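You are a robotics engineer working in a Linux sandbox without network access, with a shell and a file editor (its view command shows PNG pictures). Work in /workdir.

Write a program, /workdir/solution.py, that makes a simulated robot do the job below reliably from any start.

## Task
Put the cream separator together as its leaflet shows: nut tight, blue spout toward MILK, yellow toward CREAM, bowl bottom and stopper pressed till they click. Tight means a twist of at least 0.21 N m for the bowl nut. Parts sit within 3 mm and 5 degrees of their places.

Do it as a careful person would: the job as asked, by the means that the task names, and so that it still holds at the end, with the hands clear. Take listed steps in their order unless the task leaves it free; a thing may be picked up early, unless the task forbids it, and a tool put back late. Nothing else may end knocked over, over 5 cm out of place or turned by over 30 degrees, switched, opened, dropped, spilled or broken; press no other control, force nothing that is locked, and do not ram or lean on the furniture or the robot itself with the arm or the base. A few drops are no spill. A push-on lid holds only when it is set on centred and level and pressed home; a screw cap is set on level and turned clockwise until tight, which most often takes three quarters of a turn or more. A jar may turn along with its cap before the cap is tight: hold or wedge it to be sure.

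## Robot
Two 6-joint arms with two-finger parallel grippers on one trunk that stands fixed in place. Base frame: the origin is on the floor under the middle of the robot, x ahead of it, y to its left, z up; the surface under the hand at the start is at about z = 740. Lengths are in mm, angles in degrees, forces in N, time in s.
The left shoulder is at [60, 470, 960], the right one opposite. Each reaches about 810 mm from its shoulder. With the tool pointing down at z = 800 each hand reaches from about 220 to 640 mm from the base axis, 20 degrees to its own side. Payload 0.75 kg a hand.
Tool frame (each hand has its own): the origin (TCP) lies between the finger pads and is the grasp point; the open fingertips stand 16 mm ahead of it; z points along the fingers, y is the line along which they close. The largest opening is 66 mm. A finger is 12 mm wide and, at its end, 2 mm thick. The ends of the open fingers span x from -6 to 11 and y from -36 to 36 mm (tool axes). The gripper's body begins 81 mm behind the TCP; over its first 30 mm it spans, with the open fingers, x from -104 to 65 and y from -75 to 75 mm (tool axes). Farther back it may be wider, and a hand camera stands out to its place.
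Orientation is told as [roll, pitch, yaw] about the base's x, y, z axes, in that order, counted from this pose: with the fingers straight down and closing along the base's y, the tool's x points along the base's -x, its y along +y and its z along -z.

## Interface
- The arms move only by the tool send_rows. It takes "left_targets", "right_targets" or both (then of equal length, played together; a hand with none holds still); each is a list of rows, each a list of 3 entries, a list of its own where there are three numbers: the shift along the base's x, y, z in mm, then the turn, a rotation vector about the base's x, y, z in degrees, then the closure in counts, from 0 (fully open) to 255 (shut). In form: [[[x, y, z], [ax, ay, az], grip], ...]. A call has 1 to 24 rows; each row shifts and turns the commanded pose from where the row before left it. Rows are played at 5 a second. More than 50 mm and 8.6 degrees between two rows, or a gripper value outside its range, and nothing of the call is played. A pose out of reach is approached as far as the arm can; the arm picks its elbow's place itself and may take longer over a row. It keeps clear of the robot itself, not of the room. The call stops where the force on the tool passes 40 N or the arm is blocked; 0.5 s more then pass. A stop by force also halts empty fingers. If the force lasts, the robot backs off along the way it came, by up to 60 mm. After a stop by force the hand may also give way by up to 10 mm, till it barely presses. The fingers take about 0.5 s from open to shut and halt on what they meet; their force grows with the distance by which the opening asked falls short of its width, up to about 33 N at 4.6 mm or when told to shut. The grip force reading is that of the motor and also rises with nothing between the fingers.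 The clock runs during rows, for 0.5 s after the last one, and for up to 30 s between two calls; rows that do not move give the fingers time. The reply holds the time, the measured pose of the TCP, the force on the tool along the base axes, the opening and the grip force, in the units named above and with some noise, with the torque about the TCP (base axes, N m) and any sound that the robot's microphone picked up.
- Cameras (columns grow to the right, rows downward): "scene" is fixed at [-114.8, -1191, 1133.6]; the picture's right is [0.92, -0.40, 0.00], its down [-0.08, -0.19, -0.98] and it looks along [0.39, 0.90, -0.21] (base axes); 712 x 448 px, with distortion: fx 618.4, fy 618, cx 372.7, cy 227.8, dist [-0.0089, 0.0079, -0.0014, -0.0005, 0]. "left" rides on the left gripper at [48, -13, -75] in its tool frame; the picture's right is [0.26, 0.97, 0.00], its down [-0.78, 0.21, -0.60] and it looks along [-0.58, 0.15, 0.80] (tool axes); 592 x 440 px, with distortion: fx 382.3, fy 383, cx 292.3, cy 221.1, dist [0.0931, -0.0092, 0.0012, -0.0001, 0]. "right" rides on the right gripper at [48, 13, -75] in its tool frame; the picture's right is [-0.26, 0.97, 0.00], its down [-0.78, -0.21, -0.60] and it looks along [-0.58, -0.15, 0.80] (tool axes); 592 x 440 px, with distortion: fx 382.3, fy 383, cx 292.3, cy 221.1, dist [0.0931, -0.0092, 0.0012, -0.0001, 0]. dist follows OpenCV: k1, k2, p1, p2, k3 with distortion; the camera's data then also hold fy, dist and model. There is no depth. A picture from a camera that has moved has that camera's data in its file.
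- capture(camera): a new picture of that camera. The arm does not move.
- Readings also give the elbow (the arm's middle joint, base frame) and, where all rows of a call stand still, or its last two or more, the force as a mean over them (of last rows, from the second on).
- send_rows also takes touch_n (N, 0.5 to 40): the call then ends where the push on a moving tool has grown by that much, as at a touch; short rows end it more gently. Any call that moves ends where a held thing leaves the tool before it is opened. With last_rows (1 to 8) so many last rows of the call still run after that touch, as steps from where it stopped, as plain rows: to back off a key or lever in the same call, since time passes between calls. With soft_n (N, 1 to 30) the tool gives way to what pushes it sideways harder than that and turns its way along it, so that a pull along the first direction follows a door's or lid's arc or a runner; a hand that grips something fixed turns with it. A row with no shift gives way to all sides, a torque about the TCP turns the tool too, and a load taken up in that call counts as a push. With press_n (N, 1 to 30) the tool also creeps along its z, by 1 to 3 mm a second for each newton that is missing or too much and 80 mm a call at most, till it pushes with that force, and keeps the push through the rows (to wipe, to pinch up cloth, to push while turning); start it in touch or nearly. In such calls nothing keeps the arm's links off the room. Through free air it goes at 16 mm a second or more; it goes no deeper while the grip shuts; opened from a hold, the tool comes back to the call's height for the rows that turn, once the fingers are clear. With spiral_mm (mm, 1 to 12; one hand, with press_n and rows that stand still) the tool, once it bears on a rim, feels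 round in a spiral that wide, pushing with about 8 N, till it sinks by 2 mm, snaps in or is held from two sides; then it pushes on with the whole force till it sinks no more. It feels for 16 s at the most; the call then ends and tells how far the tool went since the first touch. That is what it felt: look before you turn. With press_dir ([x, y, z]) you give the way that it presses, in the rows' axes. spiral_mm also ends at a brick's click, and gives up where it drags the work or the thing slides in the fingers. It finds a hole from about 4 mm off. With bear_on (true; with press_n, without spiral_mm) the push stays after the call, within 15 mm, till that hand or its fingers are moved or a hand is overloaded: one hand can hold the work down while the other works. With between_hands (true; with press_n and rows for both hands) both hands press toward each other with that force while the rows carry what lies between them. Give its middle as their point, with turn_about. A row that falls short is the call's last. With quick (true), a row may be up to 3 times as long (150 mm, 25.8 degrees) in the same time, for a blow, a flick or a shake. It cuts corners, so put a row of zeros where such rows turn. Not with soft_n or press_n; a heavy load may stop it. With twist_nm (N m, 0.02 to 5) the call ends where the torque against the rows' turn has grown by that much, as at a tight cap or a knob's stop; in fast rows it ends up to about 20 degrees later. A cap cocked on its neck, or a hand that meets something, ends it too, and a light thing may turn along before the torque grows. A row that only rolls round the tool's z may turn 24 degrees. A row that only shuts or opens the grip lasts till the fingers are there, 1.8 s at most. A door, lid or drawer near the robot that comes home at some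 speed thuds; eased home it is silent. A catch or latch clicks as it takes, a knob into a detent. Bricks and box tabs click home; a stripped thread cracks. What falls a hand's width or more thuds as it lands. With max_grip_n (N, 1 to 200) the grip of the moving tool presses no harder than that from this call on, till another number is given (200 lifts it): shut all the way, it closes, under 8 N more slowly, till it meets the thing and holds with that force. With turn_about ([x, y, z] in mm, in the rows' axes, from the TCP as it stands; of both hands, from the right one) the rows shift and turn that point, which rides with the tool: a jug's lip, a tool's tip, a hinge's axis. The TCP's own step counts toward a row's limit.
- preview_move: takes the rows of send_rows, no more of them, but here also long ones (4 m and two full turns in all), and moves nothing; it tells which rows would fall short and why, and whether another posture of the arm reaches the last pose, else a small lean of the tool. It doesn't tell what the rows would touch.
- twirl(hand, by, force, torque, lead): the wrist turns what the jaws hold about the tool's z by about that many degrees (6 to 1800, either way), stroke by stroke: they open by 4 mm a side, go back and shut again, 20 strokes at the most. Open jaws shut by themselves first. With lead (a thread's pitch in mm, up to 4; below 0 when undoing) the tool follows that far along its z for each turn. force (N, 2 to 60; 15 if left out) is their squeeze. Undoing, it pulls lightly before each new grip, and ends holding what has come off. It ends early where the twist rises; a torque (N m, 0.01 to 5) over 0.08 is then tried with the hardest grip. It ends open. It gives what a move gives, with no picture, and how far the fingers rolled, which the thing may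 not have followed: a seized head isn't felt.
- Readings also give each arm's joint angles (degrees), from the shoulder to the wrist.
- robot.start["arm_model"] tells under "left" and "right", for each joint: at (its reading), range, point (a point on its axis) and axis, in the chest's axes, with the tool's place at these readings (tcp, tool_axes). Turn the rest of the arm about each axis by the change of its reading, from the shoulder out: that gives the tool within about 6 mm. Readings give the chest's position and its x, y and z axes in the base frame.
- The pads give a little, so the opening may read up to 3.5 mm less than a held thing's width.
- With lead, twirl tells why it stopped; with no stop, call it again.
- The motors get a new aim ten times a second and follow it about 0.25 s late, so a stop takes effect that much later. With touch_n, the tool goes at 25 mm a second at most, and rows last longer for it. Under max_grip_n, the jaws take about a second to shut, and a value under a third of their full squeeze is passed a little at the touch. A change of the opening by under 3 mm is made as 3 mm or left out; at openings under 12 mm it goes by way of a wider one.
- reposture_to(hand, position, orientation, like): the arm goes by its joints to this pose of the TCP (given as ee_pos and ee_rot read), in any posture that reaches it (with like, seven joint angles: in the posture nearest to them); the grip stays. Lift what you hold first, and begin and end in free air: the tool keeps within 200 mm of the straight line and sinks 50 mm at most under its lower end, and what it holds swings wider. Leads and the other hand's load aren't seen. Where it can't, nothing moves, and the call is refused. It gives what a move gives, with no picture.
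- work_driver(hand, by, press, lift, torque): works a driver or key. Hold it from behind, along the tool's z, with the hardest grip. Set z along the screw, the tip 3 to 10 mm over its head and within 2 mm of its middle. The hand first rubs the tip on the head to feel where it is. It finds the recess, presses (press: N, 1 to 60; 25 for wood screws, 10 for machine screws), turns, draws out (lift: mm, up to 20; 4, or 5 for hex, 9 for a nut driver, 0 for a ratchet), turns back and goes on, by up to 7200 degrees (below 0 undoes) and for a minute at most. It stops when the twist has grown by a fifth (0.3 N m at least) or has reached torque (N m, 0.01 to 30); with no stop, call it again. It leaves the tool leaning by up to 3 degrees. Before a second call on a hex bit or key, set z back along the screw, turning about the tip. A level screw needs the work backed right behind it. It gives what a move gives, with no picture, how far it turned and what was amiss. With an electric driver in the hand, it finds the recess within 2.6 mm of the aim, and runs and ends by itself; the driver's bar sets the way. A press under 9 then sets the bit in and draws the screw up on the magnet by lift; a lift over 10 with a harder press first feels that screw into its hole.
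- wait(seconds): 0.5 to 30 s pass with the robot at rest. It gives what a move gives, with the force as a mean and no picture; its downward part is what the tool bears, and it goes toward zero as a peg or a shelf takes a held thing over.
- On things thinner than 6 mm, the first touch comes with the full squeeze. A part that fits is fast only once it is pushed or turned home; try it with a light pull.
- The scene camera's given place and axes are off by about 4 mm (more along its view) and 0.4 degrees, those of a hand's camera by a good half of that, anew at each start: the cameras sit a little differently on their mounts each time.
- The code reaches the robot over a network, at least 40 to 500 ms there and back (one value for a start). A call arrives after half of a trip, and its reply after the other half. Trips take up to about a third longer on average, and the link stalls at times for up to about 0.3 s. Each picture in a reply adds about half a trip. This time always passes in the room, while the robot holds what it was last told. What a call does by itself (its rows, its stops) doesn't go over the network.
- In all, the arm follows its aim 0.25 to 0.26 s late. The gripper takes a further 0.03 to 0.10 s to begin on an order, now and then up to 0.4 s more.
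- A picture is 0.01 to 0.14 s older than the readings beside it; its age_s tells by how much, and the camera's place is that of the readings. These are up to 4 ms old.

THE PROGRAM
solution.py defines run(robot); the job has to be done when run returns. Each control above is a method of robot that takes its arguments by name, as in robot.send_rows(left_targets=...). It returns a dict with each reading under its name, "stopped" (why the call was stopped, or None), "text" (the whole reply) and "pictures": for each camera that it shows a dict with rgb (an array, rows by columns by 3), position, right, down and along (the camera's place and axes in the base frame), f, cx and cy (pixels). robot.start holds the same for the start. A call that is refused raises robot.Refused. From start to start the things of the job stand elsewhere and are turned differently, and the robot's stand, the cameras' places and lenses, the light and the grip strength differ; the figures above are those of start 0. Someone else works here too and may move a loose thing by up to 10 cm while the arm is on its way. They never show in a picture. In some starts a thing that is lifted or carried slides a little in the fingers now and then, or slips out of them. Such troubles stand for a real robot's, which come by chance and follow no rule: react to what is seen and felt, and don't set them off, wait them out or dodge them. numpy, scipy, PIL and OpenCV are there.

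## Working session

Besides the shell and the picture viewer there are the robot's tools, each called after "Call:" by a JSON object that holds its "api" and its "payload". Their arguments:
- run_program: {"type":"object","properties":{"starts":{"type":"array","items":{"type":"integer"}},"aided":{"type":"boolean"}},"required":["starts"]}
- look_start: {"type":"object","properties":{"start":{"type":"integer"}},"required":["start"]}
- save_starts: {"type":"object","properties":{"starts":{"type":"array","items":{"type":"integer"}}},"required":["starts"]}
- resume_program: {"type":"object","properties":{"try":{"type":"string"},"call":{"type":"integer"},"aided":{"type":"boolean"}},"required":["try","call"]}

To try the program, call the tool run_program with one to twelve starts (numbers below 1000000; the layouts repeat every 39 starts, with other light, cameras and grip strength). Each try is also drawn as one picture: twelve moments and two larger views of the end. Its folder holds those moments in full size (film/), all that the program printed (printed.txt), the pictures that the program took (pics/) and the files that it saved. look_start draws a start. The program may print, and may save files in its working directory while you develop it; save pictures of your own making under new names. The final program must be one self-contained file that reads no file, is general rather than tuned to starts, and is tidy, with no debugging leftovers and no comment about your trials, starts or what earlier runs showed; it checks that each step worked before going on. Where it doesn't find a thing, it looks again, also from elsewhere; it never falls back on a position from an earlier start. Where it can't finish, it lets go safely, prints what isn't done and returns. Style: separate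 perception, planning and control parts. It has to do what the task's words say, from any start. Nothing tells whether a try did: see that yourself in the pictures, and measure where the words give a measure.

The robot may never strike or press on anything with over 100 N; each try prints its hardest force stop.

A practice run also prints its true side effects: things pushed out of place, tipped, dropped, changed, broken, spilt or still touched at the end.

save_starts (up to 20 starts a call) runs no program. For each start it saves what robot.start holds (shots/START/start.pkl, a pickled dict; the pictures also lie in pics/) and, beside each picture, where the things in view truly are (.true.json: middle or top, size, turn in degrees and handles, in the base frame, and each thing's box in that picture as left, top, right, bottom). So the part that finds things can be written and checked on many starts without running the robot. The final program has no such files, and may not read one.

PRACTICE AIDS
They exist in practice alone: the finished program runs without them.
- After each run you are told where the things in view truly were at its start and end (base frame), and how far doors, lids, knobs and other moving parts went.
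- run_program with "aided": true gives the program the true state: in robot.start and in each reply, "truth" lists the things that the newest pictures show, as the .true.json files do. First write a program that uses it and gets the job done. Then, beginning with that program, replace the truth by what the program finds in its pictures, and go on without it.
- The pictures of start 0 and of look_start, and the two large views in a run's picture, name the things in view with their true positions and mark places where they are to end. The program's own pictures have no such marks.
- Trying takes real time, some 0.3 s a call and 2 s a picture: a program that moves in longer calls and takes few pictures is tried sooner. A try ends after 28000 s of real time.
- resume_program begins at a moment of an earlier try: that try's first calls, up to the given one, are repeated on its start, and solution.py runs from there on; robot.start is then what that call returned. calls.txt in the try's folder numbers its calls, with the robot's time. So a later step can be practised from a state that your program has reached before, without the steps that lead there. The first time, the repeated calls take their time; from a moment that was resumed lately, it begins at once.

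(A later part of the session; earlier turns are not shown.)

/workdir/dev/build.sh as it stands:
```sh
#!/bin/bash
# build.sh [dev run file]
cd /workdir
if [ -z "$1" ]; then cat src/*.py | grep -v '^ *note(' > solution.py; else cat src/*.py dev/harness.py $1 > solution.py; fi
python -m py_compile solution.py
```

```bash
cd /workdir && sed -n 330,640p src/60_skills.py
```

```text
        """A planner for the table as it will be when a step is due."""
        earlier = STEPS[len([thing for thing in self.scene.things if thing.placed]) - 1:STEPS.index(step)]
        stacked = [Thing(other.kind, seat_of(other, self.base, self.milk), None) for other in earlier]
        for thing in stacked:
            thing.placed = True
        used = {other.kind for other in earlier} - {step.kind}
        return self.planner.changed([thing for kind in used for thing in self.scene.loose(kind)], stacked)

    def make_room(self, step):
        """Moves away later parts that would be hard to get at once this step's part is on."""
        following = STEPS[STEPS.index(step) + 1:]
        for later in following:
            for thing in self.candidates(later) if later.kind != step.kind else ():
                if np.linalg.norm(thing.place - self.base.place) > 230:
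                    continue
                due = self.planner_before(later)
                if due.pick_cost(thing) < 4:
                    continue
                now, then = self.planner.pick_cost(thing), self.planner_before(following[0]).pick_cost(thing)
                note("room", kind=thing.kind, now=now, then=then)
                if now < 3 or now + 0.3 < then:
                    relay = self.planner.relay(thing, goal_of(later, self.base, self.milk), self.area, due)
                    if relay:
                        self.move(thing, *relay[1:])

    # ---------------------------------------------------------------- fitting

    def insert(self, step, goal, carry):
        """Brings the load over its seat and lowers it onto that, feeling round if it catches on a rim."""
        arm, hand = self.arm, goal.pose @ carry.place
        end = step.seat + step.drop + step.thread

        def aim(height, off=(0, 0)):
            seat = self.seat(step, give=0.5 if height > step.entry else 1.2)
            turned = seat if SHAPES[step.kind].blocks else aimed(hand @ self.load[1], UP)
            return pose(np.r_[seat[:2, 3] + off, TABLE + height], turned)

        top = end + goal.above
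        self.go_to(self.hand_for(aim(top)))
        self.clear_height = top
        if not self.inspect():
            raise Trouble("the part doesn't show in the hand")
        for z in sorted({top - 7, *np.arange(step.entry + 8, top - 15, 22)}, reverse=True):
            arm.line(self.hand_for(aim(z)), step=12)
            note("down", z=z, miss=difference(self.load_pose, aim(z)), f=arm.force)
        for off in np.vstack([np.zeros((2, 2)), circle_points(1.5, 0, 4)[:, :2], circle_points(2.5, 0, 6)[:, :2]]):
            self.inspect()
            arm.settle(self.hand_for(aim(step.entry + 2.5, off)), self.foot)
            note("entry", miss=difference(self.load_pose, aim(step.entry + 2.5)), f=arm.force)
            if step.drop:
                return arm.settle(self.hand_for(aim(end)), self.foot)
            self.sink(aim(max(end, step.entry - 4), off), step=6)
            if self.sink(aim(end)) < (4.5 if step.clicks else 2.5):
                return
            arm.line(self.hand_for(aim(step.entry + 6)), step=6, free=False)
        raise Trouble("the part doesn't go down to its seat")

    def find_seated(self, step, picture):
        """A step's part as the picture shows it on or near its seat, or None."""
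        thing = Thing(step.kind, self.seat(step), None)
        others = [other for other in self.scene.things if other.placed and other is not self.on_stack(step.kind)]
        tries = twist_grid(*[steps(3 if step.play else 1.5, 0.75)] * 2, np.arange(-3, 6 + step.thread, 0.75))
        if step.kind == "stopper":
            tries = twist_grid(*[steps(1.5, 0.75)] * 2, (0, 3), *[steps(4, 0.8) * DEG] * 2)
        seen = picture.fit(thing.shape, thing.pose, spread(2, 3, 2, 2), tries, others, edges=False)
        note("seated", support=seen and seen.support, share=seen and seen.share, off=seen and axis_difference(seen.pose, thing.pose), draw=(picture, [(thing.shape, seen.pose)] if seen else []))
        along_axis = unit(picture.eye[:3, 3] - thing.place)[2] > np.cos(8 * DEG)
        if seen is None or seen.support < 0.4 or (step.kind == "stopper" and along_axis):
            return None
        thing.pose = picture.turned_to_fit(thing.shape, seen.pose) if thing.shape.blocks else seen.pose
        note("nozzle", heading=thing.pose is not None and heading(thing.pose[:3, 0]) / DEG) if thing.shape.blocks else 0
        return None if thing.pose is None else thing

    def sight_seated(self, step):
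        """Looks for a step's part on the stack, from where the hand is and then from better places."""
        seat, shape, found = self.seat(step), SHAPES[step.kind], []
        top = apply(seat, np.array([50 * bool(shape.blocks), 0, shape.height]))
        eyes = [top + 190 * UP]
        for attempt in range(3):
            if attempt and not self.go_see(top, 190, shun=eyes):
                break
            picture = self.picture()
            eyes.append(picture.eye[:3, 3])
            thing = self.find_seated(step, picture)
            self.scene.update(picture)
            found += [thing] if thing else []
            if thing and (is_down(thing, seat) or len(found) > 1):
                return thing
        return found[0] if found else None

    # ---------------------------------------------------------------- the nut

    def turn_nut(self, nut, sweep, **options):
        """Turns the hand about the nut's axis, clockwise, and follows the thread."""
        arm = self.arm
        angles = np.linspace(0, sweep, int(abs(sweep) / (8 * DEG)) + 2)[1:]
        poses = nut.pose @ turn(2, -angles) @ inverse(nut.pose) @ arm.pose
        poses[:, 2, 3] -= self.PITCH * np.maximum(angles, 0) / (2 * np.pi)
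        arm.follow(arm.model.joints(poses), free=sweep < 0, **options)

    def nip_up(self, nut):
        """Turns by a few small steps, fewer than would make the fingers slip. Returns the twist that the nut bears."""
        twists = []
        for _ in range(4):
            self.turn_nut(nut, 4 * DEG)
            self.link.call("wait", seconds=0.5)
            twists.append(self.arm.twist)
        note("nip", twists=np.array(twists), qslack=self.arm.slack)
        return np.median(twists)

    def tighten(self, step):
        """Screws the nut down stroke by stroke."""
        nut, snug, idle, nips = self.find_seated(step, self.picture()), False, [0.06], []
        if nut is None:
            raise Trouble("the nut doesn't show on its thread")
        seat = self.seat(step)
        nut.pose = shift(z=np.clip(nut.place[2] - seat[2, 3], 0, step.thread)) @ seat
        side, hand, sweep = self.planner.stroke(nut)
        note("stroke", side=side, sweep=sweep / DEG, tilt=np.arccos(-hand[2, 2]) / DEG)
        self.use(side)
        arm, self.grip = self.arm, GRIPS["nut"]
        self.go_to(nut.pose @ hand @ shift(z=-45))
        arm.set_opening(self.grip.narrow)
        arm.line(nut.pose @ hand @ shift(z=-15))
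        for _ in range(int(9 * 2 * np.pi / sweep) + 8):
            arm.settle(nut.pose @ hand, across=1.2, up=1.2)
            seen = self.find_seated(step, self.picture())
            if seen is not None:
                nut.pose = shift(z=np.clip((seen.place[2] + nut.place[2]) / 2 - seat[2, 3], 0, step.thread)) @ seat
            arm.set_opening(0)
            if not self._feels_load():
                raise Trouble(f"the fingers closed to {arm.opening:.1f} mm")
            start = heading(arm.pose[:3, 1])
            if snug:
                nips.append((self.nip_up(nut) - np.median(idle)) / self.TIGHT)
                snug = nips[-1] > 0.3
                if sum(nip > 1.45 for nip in nips) >= 2 or sum(nip > 1.1 for nip in nips) >= 5:
                    return self.let_go()
            else:
                try:
                    self.turn_nut(nut, sweep, twist_nm=0.18)
                    idle.append(arm.twist)
                except Stopped:
                    snug = True
                note("turned", twist=arm.twist, snug=snug, f=arm.force, z=nut.place[2] - TABLE)
            turned = wrap(start - heading(arm.pose[:3, 1]) - sweep / 2) + sweep / 2
            nut.pose = shift(z=max(nut.place[2] - self.PITCH * turned / (2 * np.pi) - seat[2, 3], 0)) @ seat
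            arm.relax()
            arm.set_opening(self.grip.narrow)
            self.turn_nut(nut, -turned)
        raise Trouble("the nut doesn't get tight")

    # ---------------------------------------------------------------- the job

    def poke(self, top, forces, yaws=TURNS):
        """Presses on a point of a part on the stack with the shut fingers. Returns whether that clicked."""
        side, hand = self.planner.poke(top, yaws)
        self.use(side)
        arm = self.arm
        arm.set_opening(0)
        self.go_to(shift(z=35) @ hand)
        arm.line(shift(z=12) @ hand)
        arm.settle(shift(z=4) @ hand)
        arm.line(shift(z=-2) @ hand, free=False)
        clicked = self.press(apply(inverse(hand), top), forces, top[2] - 14)
        for z in (10, 35):
            arm.line(shift(z=z) @ hand, free=z > 10)
        arm.set_opening(arm.FULL_OPENING)
        return clicked

    def press_round(self, ring):
        """Presses the ring down at its highest place and at two more."""
        highest = heading(-ring.pose[:3, 2])
        for angle in highest + np.array([0, 110, -110]) * DEG:
            radius = GRIPS["ring"].radius + 0.7
            top = apply(pose(ring.place) @ turn(2, angle), np.array([radius, 0, ring.shape.height]))
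            self.poke(top, (5, 9), angle + np.array([90, -90]) * DEG)

    def put_on(self, step):
        self.make_room(step)
        self.insert(step, *self.fetch(step))
        if step.clicks and step.onto == "base":
            self.has_clicked = self.press(self.foot, self.PUSHES, TABLE + step.seat - 3)
        if step.thread:
            self.arm.push(-4 * UP, self.foot)
            self.turn_nut(Thing(step.kind, aimed(self.load_pose, UP), None), 60 * DEG)
        self.let_go()
        self.stack(step)

    def stack(self, step):
        """Enters a step's part in the scene as standing in its seat."""
        self.topmost = Thing(step.kind, self.seat(step), spread(1, 1, 0.5))
        self.topmost.placed = True
        self.scene.things.append(self.topmost)

    def finish(self, step):
        """Tightens or presses home a part that is on the stack, and checks by sight that it sits in its place."""
        if step.thread:
            self.tighten(step)
        seat, thing = self.seat(step), self.sight_seated(step)
        if thing and step.clicks and not self.has_clicked:
            self.has_clicked = self.poke(apply(thing.pose, thing.shape.height * UP), self.PUSHES)
            if not self.has_clicked:
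                raise Trouble("the part doesn't click")
            thing = self.sight_seated(step)
        if thing and step.drop and not is_down(thing, seat):
            self.press_round(thing)
            thing = self.sight_seated(step)
        if not thing or not is_down(thing, seat):
            raise Trouble("the part doesn't show in its seat")
        if step.play:
            note("misfit", share=misfit(thing, seat_of(step, self.base, self.milk)), off=difference(thing.pose, seat_of(step, self.base, self.milk)))
            if not self.sits_well(step, thing):
                raise Trouble("the part stands askew in its seat")
            self.topmost.pose = pose(np.r_[thing.place[:2], seat[2, 3]], aimed(thing.pose, UP))

    def sits_well(self, step, thing):
        """At first, leaves a good margin for what comes on top."""
        allowed = min(0.65 + 0.1 * self.attempt, 0.9) if step.play else np.inf
        return is_down(thing, self.seat(step)) and misfit(thing, seat_of(step, self.base, self.milk)) < allowed

    def free_hand(self):
        """Sets down what the hand holds, or else opens it, and takes it away from things."""
        arm = self.arm
        arm.relax()
        if self.load and self._feels_load():
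            self.lift_clear()
            self.inspect()
            spot = self.planner.refuge(self.side, Thing(self.load[0], self.load_pose, None), self.load[1], self.grip, self.area)
            return self.set_down(*spot)
        self.drop_load()

    def drop_load(self):
        arm = self.arm
        if self.load:
            self.scene.suspect(self.load_pose[:3, 3])
        self._set_load(None)
        if arm.opening < arm.FULL_OPENING - 2:
            arm.set_opening(max(arm.opening, self.grip.narrow))
            self.back_off()

    def recover(self, step):
        """After a trouble: frees the hand and finds out whether the step's part has stayed on the stack."""
        try:
            self.free_hand()
        except Trouble as trouble:
            print(f"{step.name}: {trouble}")
            self.drop_load()
        if self.topmost is None and step.kind in self.scene.missing():
            self.stack(step)
        if self.topmost is not None:
            thing = self.sight_seated(step)
            if not (thing and (self.sits_well(step, thing) or step.clicks or step.thread or step.drop)):
                self.scene.things.remove(self.topmost)
                self.topmost = None
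                if thing:
                    self.scene.add_loose(thing)
                else:
                    self.scene.suspect(self.base.place)

    def do(self, step):
        self.topmost, self.has_clicked = None, False
        for self.attempt in range(7):
            try:
                if self.attempt:
                    self.recover(step)
                if self.topmost is None:
                    self.put_on(step)
                return self.finish(step)
            except Trouble as trouble:
                print(f"{step.name}: {trouble}")
                note("TROUBLE", why=str(trouble))
        raise Trouble(f"gave up on the {step.name}")

    def stand_back(self):
        """Lets go of everything and takes both hands away."""
        for action in (self.free_hand, self.drop_load, self.park):
            try:
                action()
            except Trouble as trouble:
                print(f"while standing back: {trouble}")


def run(robot):
    assembler, left = Assembler(robot), list(STEPS)
    try:
        assembler.prepare()
        while left:
            assembler.do(left[0])
            left.pop(0)
    except Trouble as trouble:
        print(trouble)
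    assembler.stand_back()
    print("Not done: " + ", ".join(step.name for step in left) if left else "The separator is put together.")
```

```bash
cd /workdir && dev/build.sh dev/full.py && wc -l solution.py && free -m
```

```text
2381 solution.py
               total        used        free      shared  buff/cache   available
Mem:            3984         357        3448          13         402        3627
Swap:              0           0           0
```

Call:
{"api": "run_program", "payload": {"starts": [1,3,8,13,18,22,25,34]}}

```text
start 1: the program ran to its end; ended at 921 s after 407 calls; force stops 0; side effects: none; picture: runs/025_start1/film.png
truly, at the start (base frame, mm): rubber ring middle [291.0, 261.0, 751.0], turned -113.0 degrees; steel disc middle [389.0, 78.0, 751.0], turned -94.0 degrees; steel disc middle [441.0, 229.0, 751.0], turned -64.0 degrees; steel disc middle [450.0, 368.0, 751.0], turned -52.0 degrees; brass top disc middle [563.0, 320.0, 751.0], turned -23.0 degrees; bowl hood middle [554.0, 161.0, 772.0], turned -99.0 degrees; blue milk spout middle [288.0, -218.0, 772.0], turned 87.0 degrees; yellow cream spout middle [474.0, -184.0, 766.0], turned -88.0 degrees; float chamber middle [307.0, -399.0, 759.0], turned 69.0 degrees; orange float middle [581.0, -224.0, 752.0], turned -99.0 degrees; milk can middle [624.0, -383.0, 779.0], turned 136.0 degrees; bowl bottom middle [280.0, 82.0, 786.0], turned -90.0 degrees; bowl nut middle [358.0, 9.0, 747.0], turned 97.0 degrees; can stopper middle [564.0, -46.0, 751.0], turned -63.0 degrees; stopper holder middle [260.0, -50.0, 751.0], turned -90.0 degrees; ring rest middle [291.0, 261.0, 744.0], turned -113.0 degrees
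truly, at the end (base frame, mm): rubber ring middle [438.0, -50.0, 822.0], turned -29.0 degrees; steel disc middle [389.0, 78.0, 751.0], turned -94.0 degrees; steel disc middle [441.0, 229.0, 751.0], turned -64.0 degrees; steel disc middle [450.0, 368.0, 751.0], turned -52.0 degrees; brass top disc middle [563.0, 320.0, 751.0], turned -23.0 degrees; bowl hood middle [554.0, 161.0, 772.0], turned -99.0 degrees; blue milk spout middle [288.0, -218.0, 772.0], turned 87.0 degrees; yellow cream spout middle [474.0, -184.0, 766.0], turned -88.0 degrees; float chamber middle [307.0, -399.0, 759.0], turned 69.0 degrees; orange float middle [581.0, -224.0, 752.0], turned -99.0 degrees; milk can middle [624.0, -383.0, 779.0], turned 136.0 degrees; bowl bottom middle [420.0, -50.0, 855.0], turned -109.0 degrees; bowl nut middle [358.0, 9.0, 747.0], turned 97.0 degrees; can stopper middle [381.0, -306.0, 751.0], turned 57.0 degrees; ring rest middle [291.0, 261.0, 744.0], turned -113.0 degrees
rubber ring: the part doesn't show in its seat
rubber ring: the part isn't to be seen
rubber ring: the part isn't to be seen
rubber ring: the part isn't to be seen
rubber ring: the part isn't to be seen
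rubber ring: the part isn't to be seen
rubber ring: the part isn't to be seen
gave up on the rubber ring
Not done: rubber ring, first steel disc, second steel disc, third steel disc, brass disc, bowl hood, bowl nut, blue spout, yellow spout, float chamber, float, milk can, stopper

start 3: the program ran to its end; ended at 2477 s after 2207 calls; force stops 0; side effects: none; picture: runs/025_start3/film.png
truly, at the start (base frame, mm): rubber ring middle [306.0, 145.0, 751.0], turned -108.0 degrees; steel disc middle [559.0, -82.0, 751.0], turned 100.0 degrees; steel disc middle [288.0, 297.0, 751.0], turned 119.0 degrees; steel disc middle [433.0, 154.0, 751.0], turned -59.0 degrees; brass top disc middle [494.0, 264.0, 751.0], turned -112.0 degrees; bowl hood middle [613.0, 191.0, 772.0], turned 123.0 degrees; blue milk spout middle [281.0, -239.0, 772.0], turned 105.0 degrees; yellow cream spout middle [431.0, -261.0, 766.0], turned -94.0 degrees; float chamber middle [383.0, -438.0, 759.0], turned -103.0 degrees; orange float middle [578.0, -191.0, 752.0], turned -70.0 degrees; milk can middle [646.0, -420.0, 779.0], turned 48.0 degrees; bowl bottom middle [324.0, 8.0, 786.0], turned -71.0 degrees; bowl nut middle [476.0, -17.0, 747.0], turned -128.0 degrees; can stopper middle [507.0, 9.0, 750.0], turned 66.0 degrees; stopper holder middle [260.0, -100.0, 751.0], turned -90.0 degrees; ring rest middle [306.0, 145.0, 744.0], turned -108.0 degrees
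truly, at the end (base frame, mm): blue milk spout middle [419.0, -76.0, 830.0], turned -89.0 degrees; yellow cream spout middle [420.0, -123.0, 882.0], turned -88.0 degrees; float chamber middle [420.0, -99.0, 921.0], turned -64.0 degrees; milk can middle [421.0, -99.0, 968.0], turned 88.0 degrees; can stopper middle [421.0, -99.0, 987.0], turned 111.0 degrees
bowl nut: the nut doesn't get tight
bowl nut: the nut doesn't get tight
bowl nut: the nut doesn't get tight
bowl nut: the nut doesn't get tight
yellow spout: the part stands askew in its seat
yellow spout: the right arm: stopped in row 1 (right hand): the held thing left the tool; the commanded pose is now the measured one
The separator is put together.

start 8: the program ran to its end; ended at 597 s after 484 calls; force stops 0; side effects: none; picture: runs/025_start8/film.png
truly, at the start (base frame, mm): rubber ring middle [311.0, 189.0, 751.0], turned -108.0 degrees; steel disc middle [617.0, -105.0, 751.0], turned 83.0 degrees; steel disc middle [456.0, 192.0, 751.0], turned 175.0 degrees; steel disc middle [433.0, 345.0, 751.0], turned -91.0 degrees; brass top disc middle [523.0, 283.0, 751.0], turned -103.0 degrees; bowl hood middle [583.0, 117.0, 772.0], turned -163.0 degrees; blue milk spout middle [307.0, -198.0, 772.0], turned 89.0 degrees; yellow cream spout middle [481.0, -219.0, 766.0], turned -78.0 degrees; float chamber middle [342.0, -401.0, 759.0], turned -77.0 degrees; orange float middle [607.0, -287.0, 752.0], turned 136.0 degrees; milk can middle [568.0, -439.0, 779.0], turned -32.0 degrees; bowl bottom middle [409.0, 52.0, 786.0], turned 106.0 degrees; bowl nut middle [618.0, 327.0, 747.0], turned 143.0 degrees; can stopper middle [613.0, 16.0, 750.0], turned 79.0 degrees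; stopper holder middle [310.0, -50.0, 751.0], turned -90.0 degrees; ring rest middle [311.0, 189.0, 744.0], turned -108.0 degrees
truly, at the end (base frame, mm): rubber ring middle [470.0, -50.0, 820.0], turned -158.0 degrees; steel disc middle [617.0, -105.0, 751.0], turned 83.0 degrees; steel disc middle [470.0, -50.0, 841.0], turned 133.0 degrees; steel disc middle [350.0, 55.0, 751.0], turned -134.0 degrees; brass top disc middle [523.0, 283.0, 751.0], turned -103.0 degrees; bowl hood middle [583.0, 117.0, 772.0], turned -163.0 degrees; blue milk spout middle [307.0, -198.0, 772.0], turned 89.0 degrees; yellow cream spout middle [481.0, -219.0, 766.0], turned -78.0 degrees; float chamber middle [342.0, -401.0, 759.0], turned -77.0 degrees; orange float middle [607.0, -287.0, 752.0], turned 136.0 degrees; milk can middle [568.0, -439.0, 779.0], turned -32.0 degrees; bowl bottom middle [470.0, -50.0, 855.0], turned 96.0 degrees; bowl nut middle [618.0, 327.0, 747.0], turned 143.0 degrees; can stopper middle [613.0, 193.0, 751.0], turned 85.0 degrees; ring rest middle [311.0, 190.0, 744.0], turned -108.0 degrees
second steel disc: the left arm: stopped in row 11 (left hand): the held thing left the tool; the commanded pose is now the measured one
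  return _methods._mean(a, axis=axis, dtype=dtype,
  ret = ret.dtype.type(ret / rcount)
second steel disc: the part doesn't show in its seat
second steel disc: the part doesn't show in its seat
second steel disc: the part doesn't show in its seat
second steel disc: the part doesn't show in its seat
second steel disc: the part doesn't show in its seat
second steel disc: the part doesn't show in its seat
gave up on the second steel disc
Not done: second steel disc, third steel disc, brass disc, bowl hood, bowl nut, blue spout, yellow spout, float chamber, float, milk can, stopper

start 13: the program ran to its end; ended at 1173 s after 1069 calls; force stops 0; side effects: none; picture: runs/025_start13/film.png
truly, at the start (base frame, mm): rubber ring middle [280.0, 289.0, 751.0], turned -72.0 degrees; steel disc middle [393.0, 128.0, 751.0], turned -71.0 degrees; steel disc middle [404.0, 241.0, 751.0], turned -98.0 degrees; steel disc middle [726.0, 294.0, 751.0], turned -11.0 degrees; brass top disc middle [488.0, 368.0, 751.0], turned -121.0 degrees; bowl hood middle [516.0, 179.0, 772.0], turned 21.0 degrees; blue milk spout middle [323.0, -135.0, 772.0], turned 79.0 degrees; yellow cream spout middle [505.0, -171.0, 766.0], turned 147.0 degrees; float chamber middle [324.0, -307.0, 759.0], turned -96.0 degrees; orange float middle [517.0, 60.0, 752.0], turned -88.0 degrees; milk can middle [480.0, -357.0, 779.0], turned -167.0 degrees; bowl bottom middle [284.0, 98.0, 786.0], turned -99.0 degrees; bowl nut middle [385.0, 325.0, 747.0], turned -180.0 degrees; can stopper middle [593.0, -51.0, 750.0], turned -9.0 degrees; stopper holder middle [260.0, 0.0, 751.0], turned -90.0 degrees; ring rest middle [280.0, 289.0, 744.0], turned -72.0 degrees
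truly, at the end (base frame, mm): bowl hood middle [420.0, 1.0, 854.0], turned -14.0 degrees; blue milk spout middle [418.0, 24.0, 830.0], turned -85.0 degrees; yellow cream spout middle [505.0, -171.0, 766.0], turned 147.0 degrees; float chamber middle [324.0, -307.0, 759.0], turned -96.0 degrees; orange float middle [517.0, 60.0, 752.0], turned -88.0 degrees; milk can middle [480.0, -357.0, 779.0], turned -167.0 degrees; bowl bottom middle [420.0, 0.0, 855.0], turned -88.0 degrees; bowl nut middle [420.0, 0.0, 894.0], turned 105.0 degrees; can stopper middle [593.0, -51.0, 750.0], turned -9.0 degrees; ring rest middle [280.0, 289.0, 744.0], turned -72.0 degrees
bowl nut: the nut doesn't get tight
blue spout: the part stands askew in its seat
blue spout: no arm can bring the part to its place
blue spout: no arm can bring the part to its place
blue spout: no arm can bring the part to its place
blue spout: no arm can bring the part to its place
blue spout: no arm can bring the part to its place
blue spout: no arm can bring the part to its place
gave up on the blue spout
Not done: blue spout, yellow spout, float chamber, float, milk can, stopper

start 18: the program ran to its end; ended at 1346 s after 1097 calls; force stops 0; side effects: none; picture: runs/025_start18/film.png
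truly, at the start (base frame, mm): rubber ring middle [264.0, 195.0, 751.0], turned -74.0 degrees; steel disc middle [518.0, -143.0, 751.0], turned -61.0 degrees; steel disc middle [459.0, 147.0, 751.0], turned -106.0 degrees; steel disc middle [432.0, 292.0, 751.0], turned -29.0 degrees; brass top disc middle [584.0, 304.0, 751.0], turned -141.0 degrees; bowl hood middle [581.0, 188.0, 772.0], turned 170.0 degrees; blue milk spout middle [294.0, -231.0, 772.0], turned 86.0 degrees; yellow cream spout middle [469.0, -308.0, 766.0], turned -91.0 degrees; float chamber middle [270.0, -419.0, 759.0], turned -78.0 degrees; orange float middle [393.0, 59.0, 752.0], turned -36.0 degrees; milk can middle [632.0, -432.0, 779.0], turned 140.0 degrees; bowl bottom middle [289.0, 30.0, 786.0], turned -91.0 degrees; bowl nut middle [342.0, -72.0, 747.0], turned -83.0 degrees; can stopper middle [539.0, -17.0, 750.0], turned 165.0 degrees; ring rest middle [264.0, 195.0, 744.0], turned -74.0 degrees
truly, at the end (base frame, mm): blue milk spout middle [419.0, -76.0, 830.0], turned -90.0 degrees; yellow cream spout middle [422.0, -126.0, 882.0], turned -85.0 degrees; float chamber middle [420.0, -101.0, 921.0], turned -46.0 degrees; milk can middle [420.0, -100.0, 968.0], turned -178.0 degrees; can stopper middle [420.0, -100.0, 987.0], turned 52.0 degrees; ring rest middle [265.0, 196.0, 744.0], turned -74.0 degrees
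bowl nut: the fingers closed to 10.7 mm
bowl nut: the nut doesn't get tight
stopper: the right arm: stopped in row 13 (right hand): the held thing left the tool; the commanded pose is now the measured one
The separator is put together.

start 22: the program ran to its end; ended at 1114 s after 814 calls; force stops 0; side effects: none; picture: runs/025_start22/film.png
truly, at the start (base frame, mm): rubber ring middle [282.0, 116.0, 751.0], turned -94.0 degrees; steel disc middle [402.0, 24.0, 751.0], turned -115.0 degrees; steel disc middle [398.0, 163.0, 751.0], turned -37.0 degrees; steel disc middle [353.0, 286.0, 751.0], turned 162.0 degrees; brass top disc middle [515.0, 282.0, 751.0], turned -54.0 degrees; bowl hood middle [694.0, 235.0, 772.0], turned -42.0 degrees; blue milk spout middle [296.0, -264.0, 772.0], turned 90.0 degrees; yellow cream spout middle [510.0, -284.0, 766.0], turned -83.0 degrees; float chamber middle [320.0, -422.0, 759.0], turned -87.0 degrees; orange float middle [564.0, -130.0, 752.0], turned 66.0 degrees; milk can middle [489.0, -462.0, 779.0], turned 78.0 degrees; bowl bottom middle [524.0, 72.0, 786.0], turned 86.0 degrees; bowl nut middle [293.0, -29.0, 747.0], turned -174.0 degrees; can stopper middle [533.0, -25.0, 750.0], turned 50.0 degrees; ring rest middle [282.0, 116.0, 744.0], turned -94.0 degrees; stopper holder middle [260.0, -100.0, 751.0], turned -90.0 degrees
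truly, at the end (base frame, mm): blue milk spout middle [419.0, -76.0, 830.0], turned -90.0 degrees; yellow cream spout middle [421.0, -124.0, 882.0], turned -89.0 degrees; float chamber middle [421.0, -99.0, 921.0], turned -58.0 degrees; milk can middle [421.0, -100.0, 968.0], turned 107.0 degrees; can stopper middle [421.0, -100.0, 987.0], turned 154.0 degrees
milk can: the part stands askew in its seat
The separator is put together.

start 25: the program ran to its end; ended at 3653 s after 2822 calls; force stops 0; side effects: none; picture: runs/025_start25/film.png
truly, at the start (base frame, mm): rubber ring middle [338.0, 104.0, 751.0], turned -73.0 degrees; steel disc middle [445.0, -24.0, 751.0], turned 20.0 degrees; steel disc middle [500.0, 117.0, 751.0], turned -95.0 degrees; steel disc middle [476.0, 225.0, 751.0], turned 131.0 degrees; brass top disc middle [653.0, 148.0, 751.0], turned -22.0 degrees; bowl hood middle [573.0, 3.0, 772.0], turned -67.0 degrees; blue milk spout middle [342.0, -316.0, 772.0], turned 90.0 degrees; yellow cream spout middle [506.0, -317.0, 766.0], turned -106.0 degrees; float chamber middle [390.0, -513.0, 759.0], turned 147.0 degrees; orange float middle [609.0, -167.0, 752.0], turned 120.0 degrees; milk can middle [718.0, -465.0, 779.0], turned -20.0 degrees; bowl bottom middle [303.0, -21.0, 786.0], turned -89.0 degrees; bowl nut middle [626.0, -94.0, 747.0], turned 111.0 degrees; can stopper middle [537.0, -133.0, 754.0], turned 97.0 degrees; ring rest middle [338.0, 104.0, 744.0], turned -73.0 degrees; stopper holder middle [310.0, -150.0, 751.0], turned -90.0 degrees
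truly, at the end (base frame, mm): rubber ring middle [470.0, -150.0, 820.0], turned -66.0 degrees; steel disc middle [470.0, -149.0, 841.0], turned 10.0 degrees; steel disc middle [470.0, -150.0, 849.0], turned -134.0 degrees; steel disc middle [471.0, -150.0, 857.0], turned 83.0 degrees; brass top disc middle [470.0, -149.0, 865.0], turned -92.0 degrees; bowl hood middle [470.0, -150.0, 854.0], turned -124.0 degrees; blue milk spout middle [342.0, -316.0, 772.0], turned 90.0 degrees; yellow cream spout middle [506.0, -317.0, 766.0], turned -106.0 degrees; float chamber middle [390.0, -513.0, 759.0], turned 147.0 degrees; orange float middle [546.0, -482.0, 752.0], turned 89.0 degrees; milk can middle [718.0, -465.0, 779.0], turned -20.0 degrees; bowl bottom middle [470.0, -150.0, 855.0], turned -99.0 degrees; bowl nut middle [470.0, -150.0, 894.0], turned 105.0 degrees
bowl bottom: the part isn't where it was
bowl nut: the nut doesn't get tight
bowl nut: the nut doesn't get tight
bowl nut: the nut doesn't get tight
bowl nut: the nut doesn't get tight
bowl nut: the nut doesn't get tight
bowl nut: the nut doesn't get tight
bowl nut: the nut doesn't get tight
gave up on the bowl nut
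Not done: bowl nut, blue spout, yellow spout, float chamber, float, milk can, stopper

start 34: the program ran to its end; ended at 1736 s after 1537 calls; force stops 0; side effects: none; picture: runs/025_start34/film.png
truly, at the start (base frame, mm): rubber ring middle [319.0, 103.0, 751.0], turned -70.0 degrees; steel disc middle [458.0, -27.0, 751.0], turned -156.0 degrees; steel disc middle [454.0, 102.0, 751.0], turned -87.0 degrees; steel disc middle [566.0, 233.0, 751.0], turned -96.0 degrees; brass top disc middle [697.0, 222.0, 751.0], turned 29.0 degrees; bowl hood middle [570.0, 59.0, 772.0], turned 104.0 degrees; blue milk spout middle [324.0, -331.0, 772.0], turned 101.0 degrees; yellow cream spout middle [472.0, -307.0, 766.0], turned -90.0 degrees; float chamber middle [399.0, -498.0, 759.0], turned 177.0 degrees; orange float middle [551.0, -81.0, 752.0], turned 58.0 degrees; milk can middle [640.0, -499.0, 779.0], turned -2.0 degrees; bowl bottom middle [323.0, -44.0, 786.0], turned -27.0 degrees; bowl nut middle [616.0, -93.0, 747.0], turned 85.0 degrees; can stopper middle [577.0, -306.0, 750.0], turned -13.0 degrees; stopper holder middle [310.0, -150.0, 751.0], turned -90.0 degrees; ring rest middle [319.0, 103.0, 744.0], turned -70.0 degrees
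truly, at the end (base frame, mm): blue milk spout middle [469.0, -126.0, 830.0], turned -88.0 degrees; yellow cream spout middle [470.0, -173.0, 882.0], turned -90.0 degrees; float chamber middle [471.0, -150.0, 921.0], turned -134.0 degrees; milk can middle [471.0, -150.0, 968.0], turned 39.0 degrees; stopper holder middle [310.0, -150.0, 751.0], turned -90.0 degrees
bowl nut: the part isn't where it was
bowl nut: the part isn't where it was
bowl nut: the part isn't where it was
bowl nut: the nut doesn't get tight
bowl nut: the nut doesn't get tight
float chamber: the right arm: stopped in row 5 (right hand): the held thing left the tool; the commanded pose is now the measured one
milk can: the part stands askew in its seat
The separator is put together.
```

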